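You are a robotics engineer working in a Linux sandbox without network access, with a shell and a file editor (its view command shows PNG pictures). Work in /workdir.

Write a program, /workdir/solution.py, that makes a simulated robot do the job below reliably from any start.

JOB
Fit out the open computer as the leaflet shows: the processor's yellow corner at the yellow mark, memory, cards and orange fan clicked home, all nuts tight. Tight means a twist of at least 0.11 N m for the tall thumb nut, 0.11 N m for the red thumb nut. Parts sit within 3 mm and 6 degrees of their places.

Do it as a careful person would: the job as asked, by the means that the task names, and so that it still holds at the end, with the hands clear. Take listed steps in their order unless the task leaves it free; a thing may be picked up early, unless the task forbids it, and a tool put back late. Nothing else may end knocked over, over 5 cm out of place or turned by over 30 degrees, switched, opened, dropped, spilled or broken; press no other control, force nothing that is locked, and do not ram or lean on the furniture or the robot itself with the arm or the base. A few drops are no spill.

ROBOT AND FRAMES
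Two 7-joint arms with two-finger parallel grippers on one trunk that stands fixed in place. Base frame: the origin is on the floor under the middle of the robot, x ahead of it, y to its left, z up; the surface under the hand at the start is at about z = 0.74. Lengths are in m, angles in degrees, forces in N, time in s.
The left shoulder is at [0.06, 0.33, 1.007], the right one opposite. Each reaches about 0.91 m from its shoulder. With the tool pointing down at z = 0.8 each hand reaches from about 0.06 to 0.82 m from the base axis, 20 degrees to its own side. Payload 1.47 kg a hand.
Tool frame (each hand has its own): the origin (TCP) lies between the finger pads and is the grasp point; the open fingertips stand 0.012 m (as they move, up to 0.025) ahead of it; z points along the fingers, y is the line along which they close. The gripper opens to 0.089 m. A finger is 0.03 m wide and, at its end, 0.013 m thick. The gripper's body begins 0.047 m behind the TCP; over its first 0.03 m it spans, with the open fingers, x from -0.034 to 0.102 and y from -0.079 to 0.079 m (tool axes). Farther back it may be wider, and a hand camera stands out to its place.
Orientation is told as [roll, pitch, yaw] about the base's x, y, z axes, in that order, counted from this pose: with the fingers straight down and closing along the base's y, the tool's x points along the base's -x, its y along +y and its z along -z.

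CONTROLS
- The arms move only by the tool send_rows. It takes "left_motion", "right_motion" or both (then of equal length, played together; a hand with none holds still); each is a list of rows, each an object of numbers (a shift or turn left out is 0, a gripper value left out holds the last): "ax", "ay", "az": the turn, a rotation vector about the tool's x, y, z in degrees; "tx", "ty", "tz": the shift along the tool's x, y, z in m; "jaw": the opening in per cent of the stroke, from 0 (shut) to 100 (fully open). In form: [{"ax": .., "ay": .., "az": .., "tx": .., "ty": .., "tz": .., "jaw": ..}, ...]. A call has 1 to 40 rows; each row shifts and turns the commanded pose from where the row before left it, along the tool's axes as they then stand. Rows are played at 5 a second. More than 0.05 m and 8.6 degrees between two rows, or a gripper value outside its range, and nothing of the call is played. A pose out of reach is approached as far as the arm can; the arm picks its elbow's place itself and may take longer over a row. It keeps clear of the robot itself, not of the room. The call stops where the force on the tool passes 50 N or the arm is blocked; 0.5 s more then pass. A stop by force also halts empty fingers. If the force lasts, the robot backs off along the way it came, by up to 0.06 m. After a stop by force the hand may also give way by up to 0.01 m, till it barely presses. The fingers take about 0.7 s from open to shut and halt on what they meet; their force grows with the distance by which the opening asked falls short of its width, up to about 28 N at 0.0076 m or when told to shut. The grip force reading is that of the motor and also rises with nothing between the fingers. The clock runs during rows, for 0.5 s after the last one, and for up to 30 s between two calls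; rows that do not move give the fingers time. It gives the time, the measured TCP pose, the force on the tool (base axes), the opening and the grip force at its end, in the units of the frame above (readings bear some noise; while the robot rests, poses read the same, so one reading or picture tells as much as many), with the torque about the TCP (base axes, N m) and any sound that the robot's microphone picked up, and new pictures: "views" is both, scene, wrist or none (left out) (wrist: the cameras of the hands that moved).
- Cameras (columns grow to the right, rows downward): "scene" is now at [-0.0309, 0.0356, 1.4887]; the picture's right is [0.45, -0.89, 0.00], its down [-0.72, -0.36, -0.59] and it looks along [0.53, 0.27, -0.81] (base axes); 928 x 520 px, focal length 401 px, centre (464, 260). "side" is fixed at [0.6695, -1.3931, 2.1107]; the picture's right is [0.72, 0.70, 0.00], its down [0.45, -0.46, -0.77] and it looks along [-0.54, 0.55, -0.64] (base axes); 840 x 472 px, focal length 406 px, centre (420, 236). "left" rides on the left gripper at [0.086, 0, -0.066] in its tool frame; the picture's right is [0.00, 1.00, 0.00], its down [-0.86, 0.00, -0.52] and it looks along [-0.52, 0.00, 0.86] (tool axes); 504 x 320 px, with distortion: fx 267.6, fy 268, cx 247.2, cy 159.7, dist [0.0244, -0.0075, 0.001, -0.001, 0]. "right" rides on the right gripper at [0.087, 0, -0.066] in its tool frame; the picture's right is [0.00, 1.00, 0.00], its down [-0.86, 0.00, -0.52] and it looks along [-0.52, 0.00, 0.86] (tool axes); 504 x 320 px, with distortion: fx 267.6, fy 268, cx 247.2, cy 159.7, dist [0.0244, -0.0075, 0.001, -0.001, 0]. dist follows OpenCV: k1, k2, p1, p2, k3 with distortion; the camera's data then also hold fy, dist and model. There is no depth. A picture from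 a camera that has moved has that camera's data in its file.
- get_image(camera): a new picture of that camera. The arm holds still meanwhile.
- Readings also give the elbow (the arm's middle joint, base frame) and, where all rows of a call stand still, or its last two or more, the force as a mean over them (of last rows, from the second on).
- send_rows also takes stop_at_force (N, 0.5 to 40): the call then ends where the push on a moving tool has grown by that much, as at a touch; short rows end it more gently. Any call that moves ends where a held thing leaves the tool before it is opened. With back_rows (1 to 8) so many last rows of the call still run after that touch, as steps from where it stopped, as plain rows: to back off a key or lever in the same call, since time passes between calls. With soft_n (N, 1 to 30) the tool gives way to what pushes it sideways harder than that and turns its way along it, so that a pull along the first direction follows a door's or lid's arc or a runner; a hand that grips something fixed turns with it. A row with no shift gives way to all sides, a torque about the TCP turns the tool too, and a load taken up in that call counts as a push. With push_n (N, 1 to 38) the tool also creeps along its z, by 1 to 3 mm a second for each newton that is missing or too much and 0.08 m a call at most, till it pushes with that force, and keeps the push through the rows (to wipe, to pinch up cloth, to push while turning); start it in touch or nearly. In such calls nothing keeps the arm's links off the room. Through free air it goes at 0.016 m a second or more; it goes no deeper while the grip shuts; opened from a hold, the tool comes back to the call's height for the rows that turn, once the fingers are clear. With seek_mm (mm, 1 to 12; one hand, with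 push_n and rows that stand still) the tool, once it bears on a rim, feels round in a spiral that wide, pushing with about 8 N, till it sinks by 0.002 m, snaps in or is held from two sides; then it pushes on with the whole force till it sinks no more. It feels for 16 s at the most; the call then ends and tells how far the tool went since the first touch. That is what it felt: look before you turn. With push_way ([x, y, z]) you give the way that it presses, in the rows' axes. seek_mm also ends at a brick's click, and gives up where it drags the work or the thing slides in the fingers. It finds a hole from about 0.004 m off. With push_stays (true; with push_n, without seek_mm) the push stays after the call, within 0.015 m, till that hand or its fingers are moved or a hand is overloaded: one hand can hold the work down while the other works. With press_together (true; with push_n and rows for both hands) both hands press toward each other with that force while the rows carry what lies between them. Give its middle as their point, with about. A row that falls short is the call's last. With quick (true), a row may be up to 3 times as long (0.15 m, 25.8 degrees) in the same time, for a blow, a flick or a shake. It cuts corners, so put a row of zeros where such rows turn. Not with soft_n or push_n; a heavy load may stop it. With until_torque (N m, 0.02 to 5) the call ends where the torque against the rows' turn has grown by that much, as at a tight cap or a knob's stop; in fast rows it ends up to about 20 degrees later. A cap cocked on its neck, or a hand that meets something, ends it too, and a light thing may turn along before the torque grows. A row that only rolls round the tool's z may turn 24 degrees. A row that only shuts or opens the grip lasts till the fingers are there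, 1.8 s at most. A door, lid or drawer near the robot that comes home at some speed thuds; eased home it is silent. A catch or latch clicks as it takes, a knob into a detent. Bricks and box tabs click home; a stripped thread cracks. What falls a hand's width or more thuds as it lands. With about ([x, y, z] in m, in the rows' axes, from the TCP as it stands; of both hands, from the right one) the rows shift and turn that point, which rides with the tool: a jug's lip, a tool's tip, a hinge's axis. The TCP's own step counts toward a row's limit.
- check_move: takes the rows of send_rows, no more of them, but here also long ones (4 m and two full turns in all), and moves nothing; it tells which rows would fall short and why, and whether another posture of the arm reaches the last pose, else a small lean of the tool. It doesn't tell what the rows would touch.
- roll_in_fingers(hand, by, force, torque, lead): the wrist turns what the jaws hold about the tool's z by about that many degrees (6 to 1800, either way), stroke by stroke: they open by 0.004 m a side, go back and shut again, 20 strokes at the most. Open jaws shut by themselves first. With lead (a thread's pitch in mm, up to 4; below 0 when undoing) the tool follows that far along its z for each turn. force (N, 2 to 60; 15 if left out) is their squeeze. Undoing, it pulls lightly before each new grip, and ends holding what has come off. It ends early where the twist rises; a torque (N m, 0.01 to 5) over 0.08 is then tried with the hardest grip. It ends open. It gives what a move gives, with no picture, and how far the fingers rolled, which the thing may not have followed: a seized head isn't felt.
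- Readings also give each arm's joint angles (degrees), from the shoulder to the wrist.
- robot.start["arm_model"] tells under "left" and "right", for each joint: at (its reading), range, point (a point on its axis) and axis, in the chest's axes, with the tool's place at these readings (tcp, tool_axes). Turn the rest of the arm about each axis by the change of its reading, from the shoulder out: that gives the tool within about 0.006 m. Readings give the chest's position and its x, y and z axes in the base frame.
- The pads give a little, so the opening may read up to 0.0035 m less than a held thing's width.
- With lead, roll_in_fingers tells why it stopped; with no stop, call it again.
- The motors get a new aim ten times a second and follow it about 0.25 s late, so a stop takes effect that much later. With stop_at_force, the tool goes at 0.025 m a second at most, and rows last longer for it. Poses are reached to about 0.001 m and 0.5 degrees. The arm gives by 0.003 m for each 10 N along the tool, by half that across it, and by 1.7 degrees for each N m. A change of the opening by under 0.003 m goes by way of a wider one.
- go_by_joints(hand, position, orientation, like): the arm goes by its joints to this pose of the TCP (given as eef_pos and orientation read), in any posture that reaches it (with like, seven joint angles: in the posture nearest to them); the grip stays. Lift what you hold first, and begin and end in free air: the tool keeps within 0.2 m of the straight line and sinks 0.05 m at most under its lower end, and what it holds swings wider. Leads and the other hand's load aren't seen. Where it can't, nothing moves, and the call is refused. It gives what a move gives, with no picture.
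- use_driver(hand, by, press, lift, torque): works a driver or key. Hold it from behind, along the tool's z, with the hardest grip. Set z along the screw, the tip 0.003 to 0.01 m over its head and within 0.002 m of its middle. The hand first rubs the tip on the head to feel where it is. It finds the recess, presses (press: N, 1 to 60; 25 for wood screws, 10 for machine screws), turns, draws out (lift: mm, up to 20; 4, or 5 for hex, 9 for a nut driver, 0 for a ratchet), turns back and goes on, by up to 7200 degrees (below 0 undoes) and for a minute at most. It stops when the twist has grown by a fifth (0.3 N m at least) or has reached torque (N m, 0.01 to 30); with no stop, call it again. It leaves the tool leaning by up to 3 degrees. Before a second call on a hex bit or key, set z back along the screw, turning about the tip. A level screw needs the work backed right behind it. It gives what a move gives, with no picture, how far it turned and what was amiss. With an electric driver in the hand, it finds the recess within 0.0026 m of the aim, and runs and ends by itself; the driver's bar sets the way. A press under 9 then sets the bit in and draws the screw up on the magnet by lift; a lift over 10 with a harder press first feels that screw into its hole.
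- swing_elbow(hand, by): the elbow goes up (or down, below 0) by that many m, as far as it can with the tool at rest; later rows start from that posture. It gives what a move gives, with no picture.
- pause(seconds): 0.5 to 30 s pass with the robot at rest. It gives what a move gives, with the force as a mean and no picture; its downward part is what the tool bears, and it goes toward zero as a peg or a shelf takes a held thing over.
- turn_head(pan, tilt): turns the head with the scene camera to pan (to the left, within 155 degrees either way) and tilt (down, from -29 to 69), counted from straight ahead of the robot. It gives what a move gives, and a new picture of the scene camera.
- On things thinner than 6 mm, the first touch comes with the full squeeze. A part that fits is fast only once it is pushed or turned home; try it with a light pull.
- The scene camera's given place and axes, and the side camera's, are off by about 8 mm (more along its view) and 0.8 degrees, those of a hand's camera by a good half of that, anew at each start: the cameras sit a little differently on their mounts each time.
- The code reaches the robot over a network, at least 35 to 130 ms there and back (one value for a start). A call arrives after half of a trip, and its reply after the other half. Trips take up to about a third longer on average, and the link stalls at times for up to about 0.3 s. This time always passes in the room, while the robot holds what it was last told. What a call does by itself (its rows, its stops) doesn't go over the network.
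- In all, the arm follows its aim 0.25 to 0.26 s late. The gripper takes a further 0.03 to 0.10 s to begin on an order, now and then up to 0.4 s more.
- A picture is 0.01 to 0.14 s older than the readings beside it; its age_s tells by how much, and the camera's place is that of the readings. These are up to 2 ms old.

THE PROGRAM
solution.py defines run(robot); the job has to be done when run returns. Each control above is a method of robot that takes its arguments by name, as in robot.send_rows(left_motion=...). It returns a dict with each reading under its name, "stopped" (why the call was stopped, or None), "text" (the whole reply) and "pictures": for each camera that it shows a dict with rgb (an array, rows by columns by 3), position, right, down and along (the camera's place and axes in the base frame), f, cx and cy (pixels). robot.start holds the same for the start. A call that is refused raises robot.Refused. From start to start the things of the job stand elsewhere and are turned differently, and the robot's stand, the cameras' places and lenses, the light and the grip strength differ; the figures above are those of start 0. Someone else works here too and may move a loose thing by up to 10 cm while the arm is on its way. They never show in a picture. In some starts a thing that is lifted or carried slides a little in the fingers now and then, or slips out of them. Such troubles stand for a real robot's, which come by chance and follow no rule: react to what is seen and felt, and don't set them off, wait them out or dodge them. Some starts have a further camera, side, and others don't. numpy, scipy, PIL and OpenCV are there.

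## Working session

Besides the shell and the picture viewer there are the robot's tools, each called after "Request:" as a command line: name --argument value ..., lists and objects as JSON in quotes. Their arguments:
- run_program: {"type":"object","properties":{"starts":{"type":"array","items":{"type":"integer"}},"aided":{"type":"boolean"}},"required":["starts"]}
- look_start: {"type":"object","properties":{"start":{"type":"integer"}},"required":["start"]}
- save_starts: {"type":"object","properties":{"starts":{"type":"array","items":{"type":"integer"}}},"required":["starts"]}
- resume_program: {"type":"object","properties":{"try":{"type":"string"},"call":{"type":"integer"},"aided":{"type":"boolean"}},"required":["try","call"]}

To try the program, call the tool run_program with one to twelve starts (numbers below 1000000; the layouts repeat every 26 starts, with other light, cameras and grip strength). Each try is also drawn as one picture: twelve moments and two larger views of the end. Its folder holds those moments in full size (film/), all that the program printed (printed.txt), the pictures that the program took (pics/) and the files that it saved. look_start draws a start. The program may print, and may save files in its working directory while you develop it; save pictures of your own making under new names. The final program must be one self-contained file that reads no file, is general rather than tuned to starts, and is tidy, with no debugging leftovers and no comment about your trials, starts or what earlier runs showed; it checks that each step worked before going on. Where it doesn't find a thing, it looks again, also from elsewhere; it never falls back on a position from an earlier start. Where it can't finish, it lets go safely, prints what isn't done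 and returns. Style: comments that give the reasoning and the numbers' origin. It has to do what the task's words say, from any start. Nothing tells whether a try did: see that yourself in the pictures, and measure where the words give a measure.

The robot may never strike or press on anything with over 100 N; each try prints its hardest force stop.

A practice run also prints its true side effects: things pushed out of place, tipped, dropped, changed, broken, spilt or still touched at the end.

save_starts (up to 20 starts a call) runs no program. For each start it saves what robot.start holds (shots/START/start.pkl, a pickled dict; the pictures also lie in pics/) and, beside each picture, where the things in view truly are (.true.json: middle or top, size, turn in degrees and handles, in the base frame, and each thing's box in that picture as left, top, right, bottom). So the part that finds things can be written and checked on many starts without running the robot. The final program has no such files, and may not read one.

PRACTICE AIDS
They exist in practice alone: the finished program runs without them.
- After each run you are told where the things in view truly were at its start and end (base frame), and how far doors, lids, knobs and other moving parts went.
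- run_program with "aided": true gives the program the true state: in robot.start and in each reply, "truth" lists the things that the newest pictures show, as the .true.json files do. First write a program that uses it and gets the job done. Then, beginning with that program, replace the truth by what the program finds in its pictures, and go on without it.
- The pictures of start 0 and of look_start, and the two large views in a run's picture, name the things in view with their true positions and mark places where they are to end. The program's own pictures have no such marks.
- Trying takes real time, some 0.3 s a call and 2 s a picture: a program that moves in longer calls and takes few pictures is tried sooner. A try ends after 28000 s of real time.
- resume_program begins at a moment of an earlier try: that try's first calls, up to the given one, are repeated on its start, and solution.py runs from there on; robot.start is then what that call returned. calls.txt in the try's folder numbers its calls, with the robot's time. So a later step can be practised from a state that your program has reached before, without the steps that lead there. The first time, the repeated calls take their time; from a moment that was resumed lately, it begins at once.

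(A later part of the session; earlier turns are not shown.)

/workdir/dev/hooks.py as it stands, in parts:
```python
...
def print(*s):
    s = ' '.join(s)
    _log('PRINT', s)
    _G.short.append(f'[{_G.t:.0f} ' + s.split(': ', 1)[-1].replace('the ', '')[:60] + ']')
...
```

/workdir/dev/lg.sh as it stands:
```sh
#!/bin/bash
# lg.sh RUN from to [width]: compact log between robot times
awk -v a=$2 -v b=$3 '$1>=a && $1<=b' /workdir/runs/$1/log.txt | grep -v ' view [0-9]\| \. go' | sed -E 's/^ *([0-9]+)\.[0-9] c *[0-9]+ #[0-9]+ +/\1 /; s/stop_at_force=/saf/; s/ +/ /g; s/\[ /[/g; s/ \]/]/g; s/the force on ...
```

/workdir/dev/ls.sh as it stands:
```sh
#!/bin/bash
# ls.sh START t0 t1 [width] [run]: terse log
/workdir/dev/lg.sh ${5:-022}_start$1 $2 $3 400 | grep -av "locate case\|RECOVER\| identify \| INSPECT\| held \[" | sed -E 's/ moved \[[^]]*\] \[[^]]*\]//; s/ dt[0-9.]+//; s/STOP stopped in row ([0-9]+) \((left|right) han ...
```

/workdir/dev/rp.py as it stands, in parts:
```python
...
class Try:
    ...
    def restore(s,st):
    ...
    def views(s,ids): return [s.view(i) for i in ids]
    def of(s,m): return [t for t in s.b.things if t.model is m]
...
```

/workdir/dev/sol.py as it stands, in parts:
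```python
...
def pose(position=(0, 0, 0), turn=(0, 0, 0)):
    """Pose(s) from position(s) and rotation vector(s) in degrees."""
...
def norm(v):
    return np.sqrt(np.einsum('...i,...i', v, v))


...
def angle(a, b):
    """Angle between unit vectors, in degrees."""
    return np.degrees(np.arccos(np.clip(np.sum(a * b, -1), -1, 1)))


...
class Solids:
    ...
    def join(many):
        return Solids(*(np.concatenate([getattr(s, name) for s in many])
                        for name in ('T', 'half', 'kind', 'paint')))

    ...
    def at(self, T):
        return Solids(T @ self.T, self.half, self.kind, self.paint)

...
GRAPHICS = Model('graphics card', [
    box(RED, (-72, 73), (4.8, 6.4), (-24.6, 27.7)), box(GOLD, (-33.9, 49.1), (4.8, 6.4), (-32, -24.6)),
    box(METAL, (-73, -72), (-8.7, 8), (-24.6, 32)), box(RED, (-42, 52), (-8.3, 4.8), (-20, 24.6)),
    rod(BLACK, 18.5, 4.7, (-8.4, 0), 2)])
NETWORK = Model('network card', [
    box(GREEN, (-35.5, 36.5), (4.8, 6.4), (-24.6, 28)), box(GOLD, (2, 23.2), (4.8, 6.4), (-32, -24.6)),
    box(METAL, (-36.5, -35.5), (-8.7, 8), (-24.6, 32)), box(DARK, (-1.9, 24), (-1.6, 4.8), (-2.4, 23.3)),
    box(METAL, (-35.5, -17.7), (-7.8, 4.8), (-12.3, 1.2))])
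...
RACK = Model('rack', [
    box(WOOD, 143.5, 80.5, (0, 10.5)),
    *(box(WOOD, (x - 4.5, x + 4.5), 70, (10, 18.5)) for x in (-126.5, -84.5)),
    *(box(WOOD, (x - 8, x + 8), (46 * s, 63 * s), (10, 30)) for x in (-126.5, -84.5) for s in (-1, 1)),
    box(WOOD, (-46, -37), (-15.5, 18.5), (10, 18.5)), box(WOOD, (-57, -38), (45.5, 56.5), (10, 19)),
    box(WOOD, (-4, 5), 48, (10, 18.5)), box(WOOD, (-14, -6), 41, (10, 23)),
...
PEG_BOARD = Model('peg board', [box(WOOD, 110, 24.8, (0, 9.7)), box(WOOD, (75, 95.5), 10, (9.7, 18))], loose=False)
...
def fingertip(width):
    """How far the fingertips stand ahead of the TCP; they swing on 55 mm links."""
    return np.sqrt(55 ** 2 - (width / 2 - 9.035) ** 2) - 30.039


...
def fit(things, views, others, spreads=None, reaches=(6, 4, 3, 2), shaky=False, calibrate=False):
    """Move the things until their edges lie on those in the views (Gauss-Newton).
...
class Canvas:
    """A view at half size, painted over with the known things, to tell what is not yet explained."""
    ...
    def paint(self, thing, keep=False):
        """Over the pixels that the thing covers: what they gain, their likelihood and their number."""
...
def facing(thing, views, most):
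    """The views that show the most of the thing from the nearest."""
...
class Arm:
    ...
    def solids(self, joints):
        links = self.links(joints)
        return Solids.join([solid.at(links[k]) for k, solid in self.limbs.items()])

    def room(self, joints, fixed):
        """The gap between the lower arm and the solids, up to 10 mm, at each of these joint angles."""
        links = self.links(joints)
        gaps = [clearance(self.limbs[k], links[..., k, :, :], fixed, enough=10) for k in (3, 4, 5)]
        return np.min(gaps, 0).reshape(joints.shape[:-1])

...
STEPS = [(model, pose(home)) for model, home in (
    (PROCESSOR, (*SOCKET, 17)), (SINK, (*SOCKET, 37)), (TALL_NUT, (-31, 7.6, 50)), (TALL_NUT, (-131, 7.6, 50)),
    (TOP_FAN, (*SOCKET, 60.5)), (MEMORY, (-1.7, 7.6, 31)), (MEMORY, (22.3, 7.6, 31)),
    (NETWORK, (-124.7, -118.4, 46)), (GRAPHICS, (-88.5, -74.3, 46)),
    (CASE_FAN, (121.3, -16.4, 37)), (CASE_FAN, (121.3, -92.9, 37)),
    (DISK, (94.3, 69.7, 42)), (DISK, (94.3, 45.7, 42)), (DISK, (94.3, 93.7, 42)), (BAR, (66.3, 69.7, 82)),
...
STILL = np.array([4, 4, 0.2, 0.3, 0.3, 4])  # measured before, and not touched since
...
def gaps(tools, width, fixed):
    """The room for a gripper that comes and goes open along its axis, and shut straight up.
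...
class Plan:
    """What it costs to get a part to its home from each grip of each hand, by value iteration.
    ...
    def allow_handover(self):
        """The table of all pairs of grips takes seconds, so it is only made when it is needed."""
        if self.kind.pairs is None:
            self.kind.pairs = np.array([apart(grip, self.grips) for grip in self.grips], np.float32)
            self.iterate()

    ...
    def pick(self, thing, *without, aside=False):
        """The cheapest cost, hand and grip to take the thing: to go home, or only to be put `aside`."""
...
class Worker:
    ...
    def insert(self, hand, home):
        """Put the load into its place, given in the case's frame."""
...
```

View /workdir/tmp/a.png

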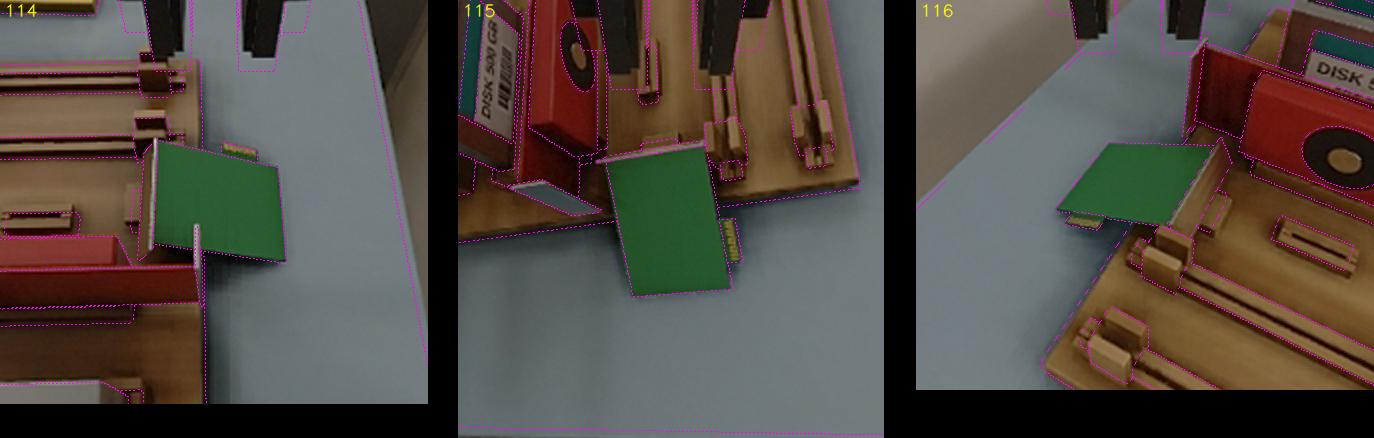

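```bash
cd /workdir && cat src/35_fit.py && sed -n 150,182p src/10_geometry.py && ls dev && grep -an "class Thing" -A28 src/*.py | cut -d- -f3- | head -40
```

```text
def outline(view, thing, solids, owner):
    """The thing's edges that show in the view between two shades: points, normals and the shades."""
    model, T = thing.model, inverse(view.camera) @ thing.place(view.tools)
    points, ways = [apply(T, model.edge_point)], [model.edge_way @ T[:3, :3].T]
    rods = model.solids[model.solids.kind == ROD].at(T)
    axis, middle, radius = rods.T[:, :3, 2], rods.T[:, :3, 3], rods.half[:, :1]
    side = np.cross(axis, middle)
    sine = np.minimum(radius / (norm(side)[:, None] + 1e-9), 1)
    for sign, share in itertools.product((-1, 1), (-0.8, -0.4, 0, 0.4, 0.8)):  # where sight grazes a rod
        out = sign * np.sqrt(1 - sine ** 2) * unit(side) + sine * np.cross(axis, unit(side))
        points.append(middle + radius * out + share * rods.half[:, 2:] * axis)
        ways.append(axis)
    points, ways = np.vstack(points), np.vstack(ways)
    pixels = view.project(points)
    along = view.project(points + 0.1 * ways) - pixels
    keep = np.flatnonzero((points[:, 2] > 20) & view.inside(pixels, 6)
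                          & (norm(along) * points[:, 2] > 0.025 * view.focal[0]))
    keep = keep[cast(view.rays(pixels[keep]), solids)[0] > points[keep, 2] - 0.7]
    points, pixels, normals = points[keep], pixels[keep], unit(along[keep])[:, ::-1] * (1, -1)
    probes = pixels + np.array([-0.3, -1.8, 0.3, 1.8])[:, None, None] * normals
    _, hit, shades = (a.reshape(4, -1) for a in view.render(probes.reshape(-1, 2), solids))
    keep = ((shades[0] == shades[1]) & (shades[2] == shades[3]) & (shades[0] != shades[2])
            & ((np.append(owner, -1)[hit] != owner[-1]) & (shades // 2 != PRINT // 2)).all(0))
    return apply(inverse(T), points[keep]), normals[keep], shades[::2, keep]


def find_edges(view, pixels, normals, shades, reach):
    """How far along each normal, up to `reach` pixels, the picture has that edge, and how clearly."""
    steps = np.arange(-reach - 3, reach + 4)
    line = pixels[:, None] + steps[:, None] * normals[:, None]
    aside = normals[:, None, ::-1] * (1, -1)
    colour = sum(cv2.remap(view.rgb, (line + k * aside).astype(np.float32), None, cv2.INTER_LINEAR,
                           borderMode=cv2.BORDER_REPLICATE) * (view.gain / 3) for k in (-1, 0, 1))
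    slope = norm(colour[:, 2:] - colour[:, :-2])[:, 1:-1]
    codes = colour_codes(colour)
    lean = np.clip(LIKE[codes, shades[0][:, None]].astype(float) - LIKE[codes, shades[1][:, None]], -3, 3)
    change = (lean[:, :-6] + lean[:, 1:-5] - lean[:, 5:-1] - lean[:, 6:]) / 2
    before, peak, after = slope[:, :-2], slope[:, 1:-1], slope[:, 2:]
    clear = ((peak >= before) & (peak > after)) * peak ** 2 / (peak ** 2 + 15 ** 2) / (1 + np.exp(1.5 - change))
    pick = np.arange(len(pixels)), (clear / (1 + (steps[3:-3] / reach) ** 2)).argmax(1)
    fraction = (after - before)[pick] / (2 * (2 * peak - before - after)[pick] + 1e-6)
    return steps[3:-3][pick[1]] + np.clip(fraction, -0.5, 0.5), clear[pick]


LOOSE = np.array([10, 10, 10, 10, 10, 10.0])
PLUMB = np.array([10, 10, 10, 0.002, 0.002, 10])
LEVEL = np.array([10, 10, 0.01, 0.002, 0.002, 10])
READING = 0.4  # scatter of a view's position: the mean of two readings that scatter by 0.55


def fit(things, views, others, spreads=None, reaches=(6, 4, 3, 2), shaky=False, calibrate=False):
    """Move the things until their edges lie on those in the views (Gauss-Newton).

    `spreads` tell how far each thing may be from where it now is (mm and degrees).  With
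    `shaky` each view may shift by the noise of its reading, and with `calibrate` the
    camera's mount is fitted too.  Returns the share of edge points that were met, and their number.
    """
    count, first = len(things), [t.T for t in things]
    known = things + [t for t in others if t not in things and t.T is not None]
    spread = np.concatenate([*(spreads or [LOOSE] * count), [5, 5, 5, 1, 1, 1] if calibrate else [1e-4] * 6,
                             [READING if shaky else 1e-4] * 3 * len(views)])
    moved = np.concatenate([np.zeros(6 * count + 6), *(view.shift * shaky for view in views)])
    for reach in reaches:
        seen = []
        for v, view in enumerate(views):
            solids, owner = view.scene(known)
            seen += [(k, v, *outline(view, t, solids, owner)) for k, t in enumerate(things)]
        for _ in range(2):
            met, H, g = np.zeros(2), np.diag(spread ** -2.0), -moved / spread ** 2
            for k, v, points, normals, shades in seen:
                if not len(points):
                    continue
                view, thing = views[v], things[k]
                T = thing.place(view.tools)
                p = apply(inverse(view.camera) @ T, points)
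                miss, clear = find_edges(view, view.project(p), normals, shades, reach)
                weight = clear / (1 + (3 * miss / reach) ** 2) ** 2
                # Met is within the 0.7 pixels that an edge is found to and the 0.25 mm that a model is good to.
                met += np.sum((np.abs(miss) < 0.7 + 0.25 * view.focal[0] / p[:, 2]) & (clear > 0.2)), len(points)
                pull = normals * view.focal / p[:, 2:]  # pixels along the normal for each mm
                pull = np.column_stack([pull, -np.sum(pull * p[:, :2], 1) / p[:, 2]])
                world = pull @ view.camera[:3, :3].T
                own = world @ (T @ inverse(thing.T))[:3, :3]
                tool = -pull @ view.mount[:3, :3].T
                J = np.hstack([own, np.radians(np.cross(points @ thing.T[:3, :3].T, own)),
                               tool, np.radians(np.cross(p @ view.mount[:3, :3].T, tool)),
                               -world * (thing.hand != view.hand)])
                at = np.r_[6 * k:6 * k + 6, 6 * count:6 * count + 6, 6 * count + 6 + 3 * v + np.arange(3)]
                H[np.ix_(at, at)] += J.T @ (J * weight[:, None])
                g[at] += J.T @ (weight * miss)
            for k, thing in enumerate(things):  # what is nearly on the table rests on it, if only by a corner
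                if thing.hand is None and thing.model.loose and (height := lowest(thing.model, thing.T) - TABLE) < 1.5:
                    J = (lowest(thing.model, nudged(thing.T, np.eye(6) / 2)) - lowest(thing.model, nudged(thing.T, -np.eye(6) / 2)))
                    H[6 * k:6 * k + 6, 6 * k:6 * k + 6] += 20 * np.outer(J, J)
                    g[6 * k:6 * k + 6] -= 20 * height * J
            moved += (step := np.linalg.solve(H, g))
            for k, thing in enumerate(things):
                thing.T = nudged(first[k], moved[6 * k:6 * k + 6])
            if calibrate:
                views[0].mount[:] = nudged(views[0].mount, step[6 * count:6 * count + 6])
            for view, shift in zip(views, step[6 * count + 6:].reshape(-1, 3)):
                view.tools[view.hand][:3, 3] += shift
                view.shift += shift
    return met[0] / (met[1] + 5), met[1]


def best_fit(thing, views, others, options, reaches=(6, 4, 3, 2), shaky=False):
    """Fit the thing from each option of pose, spread and favour; returns the share of edges met.

    The freer a fit, the more edges it meets by chance, so their number is weighed by the favour.
    """
    results = []
    for thing.T, spread, favour in options:
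        share, count = fit([thing], views, others, [spread], reaches, shaky)
        results.append((favour * share * (count + 5), share, thing.T))
    _, share, thing.T = max(results, key=lambda result: result[0])
    return share

    All solids count as boxes, and `moving` is smeared along its `sweep` vector (base axes).
    The gap is the widest along the 15 separating axes, and is told up to `enough`.
    """
    poses = poses.reshape(-1, 4, 4)
    out = np.full(len(poses), float(enough))
    sweep = np.broadcast_to(np.asarray(sweep, float) / 2, (len(poses), 3))
    T = poses[:, None] @ moving.T
    centre = T[..., :3, 3] + sweep[:, None]
    extent = np.einsum('pmij,mj->pmi', np.abs(T[..., :3, :3]), moving.half) + np.abs(sweep[:, None])
    other = np.einsum('fij,fj->fi', np.abs(fixed.T[:, :3, :3]), fixed.half) + enough
    near = np.ones(centre.shape[:2] + (len(fixed),), bool)
    for i in range(3):
        near &= np.abs(centre[..., i, None] - fixed.T[:, i, 3]) < extent[..., i, None] + other[:, i]
    pairs = np.argwhere(near)
    for first in range(0, len(pairs), 20000):  # in pieces, to bound the memory
        p, m, f = pairs[first:first + 20000].T
        into = np.swapaxes(fixed.T[f, :3, :3], 1, 2)
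        R = (into @ T[p, m, :3, :3]).transpose(1, 2, 0)
        c = np.einsum('nij,nj->in', into, centre[p, m] - fixed.T[f, :3, 3])
        s = np.einsum('nij,nj->in', into, sweep[p])
        a, b, A = fixed.half[f].T, moving.half[m].T, np.abs(R)
        gap = np.maximum((np.abs(c) - np.abs(s) - a - (A * b).sum(1)).max(0),
                         (np.abs((R * c[:, None]).sum(0)) - np.abs((R * s[:, None]).sum(0))
                          - b - (A * a[:, None]).sum(0)).max(0))
        for i, j in itertools.product(range(3), repeat=2):
            u, v, x, y = (i + 1) % 3, (i + 2) % 3, (j + 1) % 3, (j + 2) % 3
            wide = (np.abs(c[v] * R[u, j] - c[u] * R[v, j]) - np.abs(s[v] * R[u, j] - s[u] * R[v, j])
                    - a[u] * A[v, j] - a[v] * A[u, j] - b[x] * A[i, y] - b[y] * A[i, x])
            length = np.hypot(R[u, j], R[v, j])
            gap = np.maximum(gap, np.where(length > 0.05, wide / np.maximum(length, 0.05), -1e6))
        np.minimum.at(out, p, gap)
    return out
__pycache__
arm0.pkl
ba.py
base0.py
brief.sh
build.sh
cover.py
exp.py
fake.py
gap.py
held.py
held2.py
hooks.py
kin0.py
lay.py
lg.sh
ls.sh
mk.sh
mode_full.py
mode_resume.py
mode_steps.py
mode_survey.py
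mode_world.py
mos.py
off.py
ortho.py
pal.py
palfit.py
rec.py
rp.py
sharp.py
show.py
sol.py
sub.py
t1.py
t2.py
t3.py
tomo.py
touches.py
world.py
src/30_views.py:3:class Thing:
    """A model and where it is: in the base frame or, while a hand holds it, in that tool's."""

    def __init__(self, model, T=None):
        self.model, self.T, self.hand = model, T, None
        self.seat = None  # its pose in the case's frame, once it is built in
        self.last = None  # where it was before it was lost
        self.sought = True  # false from when it is lost until it has been looked for
        self.sure = False  # whether its pose is good enough to grip it by
        self.fast = False  # whether it has clicked home or has caught its thread
        self.views = []  # the close views by which it was last measured
        self.failed = []  # hands and grips that came to nothing

    def lose(self):
        self.last, self.T, self.seat, self.views = self.T, None, None, []
        self.sure = self.sought = False

    def place(self, tools):
        return self.T if self.hand is None else tools[self.hand] @ self.T


def solids_of(things):
    """The solids of those things that lie in a known place."""
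    return Solids.join([t.model.solids.at(t.T) for t in things if t.T is not None and t.hand is None])


class View:
    """One picture of a hand camera, freed of distortion, with both tools as they then stood."""
```

```bash
cd /workdir && cat > tmp/rev.py <<'EOF'
import sys; sys.path.insert(0,'/workdir/dev')
from rp import *
rows=[]
for run in sys.argv[1:]:
    t=Try(run); n=0
    for e in t.ev:
        if e[0]=='identify' and e[3] is not None and n<4:
            n+=1; t.restore(e[-1]); views=t.views(e[2]); b=t.b
            canv=[Canvas(v,b.known) for v in views]
            out=[]
            for th in b.known:
                if (th.model.loose or th.model in (RACK,PEG_BOARD)) and not th.hand and th.seat is None:
                    _,like,px=np.sum([c.paint(th) for c in canv],0)
                    if px<30: continue
                    T=th.T; share,count=fit([th],facing(th,views,4),b.known,[STILL/4],(3,2)); th.T=T
                    c=[l for l in views[-1].truth if l['name']==th.model.name]
                    err=min([norm(np.array(l['centre'])*1e3-T[:3,3]) for l in c],default=-1)
                    out.append(f"{th.model.name[:4]} {like/px:.1f} {share*100:.0f}/{count:.0f}"+(f' ERR{err:.0f}' if err>4 else ''))
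            print(run[-3:],round(e[-1]['t']),' | '.join(out),flush=True)
EOF
timeout 500 python3 tmp/rev.py 033_start417 033_start419 033_start426 033_start427 033_start440 033_start436
```

```text
417 948 rack 1.5 35/807 | peg  0.1 61/13 | grap 2.6 93/270 | disk 1.4 63/343 | disk 1.4 62/261 | disk 1.4 39/155 | netw 2.3 72/195 | memo 2.1 71/227 | clam 2.7 72/314
417 1034 rack 1.9 28/1047 | peg  1.7 86/61 | powe 1.4 56/11 | grap 2.6 95/199 | disk 1.1 68/453 | disk 1.2 66/477 | disk 1.3 65/263 | netw 2.4 77/204 | clam 2.6 87/314 | red  1.6 87/42
417 1161 rack 0.5 8/1043 | peg  1.7 92/90 | powe 0.8 44/4 | grap 2.8 87/268 | disk 0.6 44/485 ERR12 | disk 0.5 45/233 ERR12 | clam 2.4 70/306 | red  2.2 87/42
417 1616 rack 1.4 4/937 | peg  -0.3 75/35 | powe 1.4 74/64 | disk -0.4 10/458 ERR17 | clam 2.4 56/29 | red  1.4 85/35
419 262 rack 1.3 25/7 | peg  2.0 73/182 | powe 1.9 75/501 | grap 1.5 73/50 | disk 1.3 65/35 | disk 1.1 64/65 | disk 1.1 71/87 | heat 1.3 70/217 | case 1.3 57/340 | case 1.5 48/435 | oran 1.5 49/196 | netw -0.4 44/13 | tall 0.5 89/77 | red  2.1 74/29 | red  1.9 85/84
419 315 rack 1.4 20/10 | peg  2.1 71/160 | powe 1.8 81/398 | grap 1.5 41/36 | disk 0.2 50/35 | disk 1.1 65/115 | heat 1.2 57/267 | case 0.9 52/288 | case 1.5 56/382 | oran 1.3 56/192 | netw 0.1 50/9 | tall 1.4 83/31 | tall 0.8 84/39 | red  2.1 52/78 | red  2.4 79/73
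419 1102 rack 1.8 32/32 | peg  2.7 77/257 | powe 1.9 70/262 | grap 1.4 60/10 | disk 1.2 74/77 | case 2.0 57/216 | case 1.9 62/172 | netw 0.6 27/10 | red  1.8 32/66 | red  2.4 85/99
419 1242 rack 1.4 27/873 | powe 1.0 76/28 | grap 2.1 77/391 | disk 0.8 36/186 | disk 0.9 49/192 | disk 0.9 57/290 | case 0.7 52/68 | netw 1.0 46/346 | clam 2.6 81/251
426 632 rack 1.9 26/29 | peg  1.9 75/337 | powe 2.0 91/204 | disk 1.1 46/8 | disk 0.7 0/10 | disk 0.6 0/3 | case 2.2 71/124 | case 1.2 62/255 | oran 1.7 55/328 | red  2.0 72/98
426 831 rack 1.6 40/10 | peg  2.1 83/296 | powe 2.2 91/375 | grap 0.5 28/20 | disk 0.6 38/3 | case 2.0 64/327 | case 1.4 58/348 | oran 1.7 60/300 | netw 2.8 67/10 | memo 2.0 17/1 | red  1.7 86/93 | red  2.7 93/66
426 1227 rack 1.4 24/666 | peg  0.7 82/29 | powe 1.7 33/40 | grap 2.5 68/250 | disk 1.2 54/212 | disk 1.3 54/318 | disk 1.1 48/482 | netw 2.9 74/255 | memo 2.4 57/185 | clam 2.5 59/245 | red  1.2 69/37
426 1307 rack 1.8 24/762 | peg  1.0 80/30 | grap 2.5 71/249 | disk 1.3 57/184 | disk 1.3 66/278 | disk 1.5 68/419 | netw 2.9 83/273 | clam 2.6 83/241 | red  1.5 75/39
427 340 peg  2.5 76/281 | powe 1.9 72/530 | case 1.8 65/238 | case 1.5 62/369 | oran 1.4 47/445 | tall 2.2 81/149 | tall 2.3 83/109 | red  2.1 72/114 | red  2.5 77/88
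440 268 rack 1.9 42/377 | peg  2.0 78/31 | powe 1.4 75/60 | grap 1.2 71/78 | disk 1.3 69/145 | disk 1.3 74/180 | disk 1.2 78/253 | case 1.5 61/44 | case 1.0 62/8 | oran 1.7 64/20 | netw 1.4 59/270 | memo 2.1 84/203 | memo 2.2 90/167 | clam 2.5 85/131 | tall 2.3 85/113 | red  1.6 75/39
440 1380 rack 2.2 42/198 | peg  2.4 86/266 | powe 1.4 47/14 | red  1.7 87/89 | red  2.3 94/100
440 1716 rack 1.0 27/10 | peg  2.5 74/361 | powe 2.0 61/310
436 285 peg  2.5 80/304 | powe 2.2 60/411 | heat 1.1 71/496 | case 1.2 56/384 | case 1.5 81/316 | oran 1.7 58/450 | tall 1.9 87/34 | tall 2.1 81/43 | red  2.3 87/40 | red  2.1 83/42
436 1034 rack 1.9 31/66 | peg  1.1 88/220 | powe 1.4 91/81 | grap 0.6 87/63 | disk 1.2 80/51 | disk 1.1 53/27 | disk 1.2 75/35 | case 1.8 75/207 | case 1.5 69/118 | netw 0.2 65/38 | memo 2.8 75/27 | red  2.1 84/40 | red  2.3 88/81
436 1170 rack 2.2 49/143 | peg  2.4 63/36 | powe 1.5 12/3 | grap 2.0 69/63 | disk 1.0 65/50 | disk 1.0 60/52 | case 2.0 51/87 | case 1.5 78/97 | netw 1.4 65/83 | clam 2.4 90/118 | red  1.9 76/45 | red  1.0 44/11
```

```bash
cd /workdir && cp -r src /tmp/src_033 && cat > tmp/q.py <<'EOF'
import sys; sys.path.insert(0,'/workdir/dev')
from rp import *
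t=Try('033_start421')
e=[e for e in t.ev if e[0]=='act' and e[1]=='drag']
t.restore(e[0][-1]); n=t.of(NETWORK)[0]; g=t.of(GRAPHICS)[0]; b=t.b
p=Plan(b,NETWORK,dict(STEPS)[NETWORK]); p.allow_handover()
print(p.pick(n)[0],p.pick(n,g)[0],p.pick(n,g,b.rack)[0])
G=p.grips; tools=n.T@G['T']; tilt=angle(tools[:,:3,2],-Z)
others=[('room%d'%i,b.room[i:i+1]) for i in range(len(b.room))]+[(o.model.name,o.model.solids.at(o.T)) for o in b.known if o is not n and not o.hand]
rows=[]
for k in np.flatnonzero(tilt<65)[::2]:
    gs=sorted((round(gaps(tools[k:k+1],G['width'][k],s)[0],1),nm) for nm,s in others)
    rows.append((gs[0][0],round(tilt[k]),G['width'][k],gs[:3],p.onward[0,k].round(1),G['T'][k][:3,2].round(1),(tools[k]@pose(fingertip(G['width'][k])*Z))[:3,3].round()))
for r in sorted(rows,key=lambda r:-r[0])[:14]: print(r[1:])
EOF
python3 tmp/q.py; grep -a "netw" runs/0[23]*_start{5,31,57,83,109,135,161,187,213,239,265,291,317,343,369,395}/printed.txt 2>/dev/null | sed -E 's/.*(netw:[^g]*)gra.*/\1/' | cut -c1-200
```

```text
inf 23.4251130862802 22.89416504321155
(18, np.float64(60.0), [(np.float64(-5.8), 'graphics card'), (np.float64(7.6), 'room0'), (np.float64(7.6), 'table')], np.float64(29.5), array([ 0.7, -0.7,  0. ]), array([428., 733., 750.]))
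(3, np.float64(60.0), [(np.float64(-11.9), 'room4'), (np.float64(-0.8), 'graphics card'), (np.float64(8.0), 'case')], np.float64(31.1), array([ 0.5, -0.9,  0. ]), array([428., 732., 747.]))
(3, np.float64(52.6), [(np.float64(-14.3), 'graphics card'), (np.float64(3.9), 'rack'), (np.float64(8.0), 'case')], np.float64(22.7), array([ 0.5, -0.9,  0. ]), array([432., 705., 761.]))
(18, np.float64(52.6), [(np.float64(-14.4), 'graphics card'), (np.float64(2.5), 'rack'), (np.float64(8.0), 'case')], np.float64(23.5), array([ 0.7, -0.7,  0. ]), array([432., 707., 763.]))
(33, np.float64(52.6), [(np.float64(-16.7), 'graphics card'), (np.float64(0.9), 'rack'), (np.float64(6.7), 'disk drive')], np.float64(22.6), array([ 0.9, -0.5,  0. ]), array([432., 708., 765.]))
(33, np.float64(60.0), [(np.float64(-19.5), 'graphics card'), (np.float64(5.4), 'room0'), (np.float64(5.4), 'table')], np.float64(28.0), array([ 0.9, -0.5,  0. ]), array([428., 734., 752.]))
(64, np.float64(73.0), [(np.float64(-37.1), 'room4'), (np.float64(-34.2), 'room0'), (np.float64(-34.2), 'table')], np.float64(22.1), array([ 0. , -0.5,  0.9]), array([433., 714., 762.]))
(64, np.float64(73.0), [(np.float64(-37.2), 'room4'), (np.float64(-34.2), 'room0'), (np.float64(-34.2), 'table')], np.float64(21.9), array([ 0. , -0.5,  0.9]), array([441., 714., 762.]))
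(64, np.float64(73.0), [(np.float64(-37.3), 'room4'), (np.float64(-34.2), 'room0'), (np.float64(-34.2), 'table')], np.float64(22.1), array([ 0. , -0.5,  0.9]), array([449., 714., 762.]))
(63, np.float64(73.0), [(np.float64(-46.1), 'room4'), (np.float64(-18.3), 'graphics card'), (np.float64(-8.6), 'room0')], np.float64(38.9), array([ 0. , -0.5, -0.9]), array([411., 713., 762.]))
(63, np.float64(73.0), [(np.float64(-46.2), 'room4'), (np.float64(-16.1), 'graphics card'), (np.float64(-8.5), 'room0')], np.float64(38.6), array([ 0. , -0.5, -0.9]), array([419., 714., 762.]))
(63, np.float64(73.0), [(np.float64(-46.3), 'room4'), (np.float64(-19.7), 'graphics card'), (np.float64(-8.5), 'room0')], np.float64(38.8), array([ 0. , -0.5, -0.9]), array([427., 714., 762.]))
(12, np.float64(60.0), [(np.float64(-66.1), 'room4'), (np.float64(5.8), 'room0'), (np.float64(5.8), 'table')], np.float64(27.7), array([ 0.3, -1. ,  0. ]), array([428., 726., 746.]))
(51, np.float64(73.0), [(np.float64(-75.5), 'room4'), (np.float64(-7.4), 'room0'), (np.float64(-7.4), 'table')], np.float64(22.8), array([ 0. , -0.7,  0.7]), array([433., 713., 760.]))
netw:R8 >L45 i15 
```

```bash
cd /workdir; ls tmp | grep -i leaf
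```

```text
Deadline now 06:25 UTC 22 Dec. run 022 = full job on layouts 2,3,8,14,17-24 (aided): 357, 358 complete
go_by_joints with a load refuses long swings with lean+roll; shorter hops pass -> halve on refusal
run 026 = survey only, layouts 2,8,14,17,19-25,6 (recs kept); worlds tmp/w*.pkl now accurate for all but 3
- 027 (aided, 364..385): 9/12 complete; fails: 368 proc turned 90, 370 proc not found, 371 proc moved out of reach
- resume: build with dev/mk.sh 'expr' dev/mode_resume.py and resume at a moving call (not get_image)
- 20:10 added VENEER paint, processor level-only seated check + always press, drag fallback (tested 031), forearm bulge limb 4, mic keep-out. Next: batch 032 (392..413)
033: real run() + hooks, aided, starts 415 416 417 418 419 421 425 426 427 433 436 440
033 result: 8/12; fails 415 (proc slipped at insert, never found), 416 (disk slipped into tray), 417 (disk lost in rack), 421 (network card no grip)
```

```bash
cd /workdir && dev/ls.sh 416 1213 1231 175 033 | grep -av "view"; dev/ls.sh 418 1203 1222 175 033 | grep -av "view"; dev/ls.sh 426 1680 1697 175 033 | grep -av view; echo; dev/ls.sh 421 150 200 175 033 | grep -av "view\|search"; dev/ls.sh 433 140 180 175 033 | grep -av "view\|search"
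```

```text
1217 l 8 [0 0 76] saf4 -> [378 225 856] [0 0 -177] F [0 0 0] w24 
1218 l 1 [0 0 8] saf4 -> [380 225 849] [0 0 -177] F [0 0 0] w24 
1223 l 19 [0 0 33] saf4 -> [380 225 819] [0 0 -177] F [0 0 0] w24 row19 touch
1225 l 8 soft_n=2 push_n=6 -> [380 225 819] [0 0 -177] F [0 0 6] w24 
1226 l 1 [36] -> [378 229 818] [0 0 -177] F [0 8 0] w34 
1227 l 10 [0 0 -45] saf8 -> [376 229 820] [0 0 -177] F [-1 1 0] w35 row3 touch
1227 PRINT case fan: the fingers caught on something as they left the case fan
1207 l 8 [0 1 76] saf4 -> [476 155 856] [0 0 -179] F [0 0 0] w24 
1208 l 1 [0 0 8] saf4 -> [476 156 848] [0 0 -179] F [0 0 0] w24 
1213 l 19 [0 0 33] saf4 -> [476 158 818] [0 0 -179] F [0 0 0] w24 row19 touch
1215 l 8 soft_n=2 push_n=6 -> [477 158 818] [0 0 -179] F [0 0 5] w24 
1216 l 1 [40] -> [477 162 816] [0 0 -179] F [-1 8 2] w39 
1217 l 9 [0 0 -45] saf8 -> [475 163 816] [0 0 -179] F [0 1 0] w40 row3 touch
1217 PRINT case fan: the fingers caught on something as they left the case fan
1221 l 8 [0 0 -71] saf16 -> [476 161 888] [0 0 -179] F [0 0 0] w40 
1682 l 8 [0 0 76] saf4 -> [341 175 857] [0 0 179] F [0 0 0] w25 
1683 l 1 [0 0 8] saf4 -> [342 175 849] [0 0 179] F [0 0 0] w25 
1688 l 19 [0 0 33] saf4 -> [339 176 817] [0 0 179] F [0 0 0] w25 row19 touch
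1690 l 8 soft_n=2 push_n=6 -> [340 176 816] [0 0 179] F [-2 0 6] w25 
1692 l 1 [41] -> [339 181 815] [0 0 -179] F [0 14 2] w38 
1693 l 9 [0 0 -45] saf8 -> [340 182 816] [0 0 -179] F [0 3 0] w40 row2 touch
1693 PRINT case fan: the fingers caught on something as they left the case fan
1696 l 8 [0 0 -71] saf16 -> [340 182 887] [0 0 -179] F [0 0 0] w41 

170 measure processor [30, 31, 32] met 78 80 79 66 64 81 80 73 81 of 124 err [0 0 -1] yaw -161/-162 tilt 0/18
170 inspected processor True err [0 0 -1] yaw -161/-162 tilt 0/18
170 PROC:L15
170 grip [1 0 0 0 0 -1 0 5 26] 38.0
173 l 1 [54] -> [633 -17 921] [20 9 -178] F [0 0 0] w54 
175 locate processor [33] met 81 73 75 72 of 260 err [0 0 0] yaw -161/-162 tilt 14/18
175 PRINT processor: the processor stands otherwise than it did
184 measure processor [34, 35, 36] met 69 68 67 67 64 58 59 66 76 of 199 err [0 0 1] yaw -161/-162 tilt 21/18
184 inspected processor True err [0 0 1] yaw -161/-162 tilt 21/18
184 PROC:R8
184 grip [0 1 0 0 0 -1 -5 0 26] 38.0
186 r 1 [54] -> [298 -350 1148] [0 0 89] F [-1 0 0] w54 
198 locate processor [37] met 73 72 82 of 298 err [0 0 1] yaw -162/-162 tilt 19/18
159 measure processor [27, 28, 29] met 78 77 80 72 69 77 79 67 87 of 180 err [0 0 0] yaw 160/160 tilt 16/14
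159 inspected processor True err [0 0 0] yaw 160/160 tilt 16/14
159 PROC:L16
159 grip [0 1 0 0 0 -1 0 0 23] 38.0
162 l 1 [54] -> [680 -19 925] [20 9 -148] F [0 0 0] w53 
164 locate processor [30] met 80 69 89 of 228 err [0 0 0] yaw 161/160 tilt 0/14
164 PRINT processor: the processor stands otherwise than it did
173 measure processor [31, 32, 33] met 67 69 69 60 58 68 69 70 83 of 196 err [0 1 0] yaw 161/160 tilt 11/14
173 inspected processor True err [0 1 0] yaw 161/160 tilt 11/14
173 PROC:R11
173 grip [1 0 0 0 0 -1 0 0 23] 38.0
175 r 1 [44] -> [300 -349 1151] [0 0 90] F [0 0 0] w44 
```

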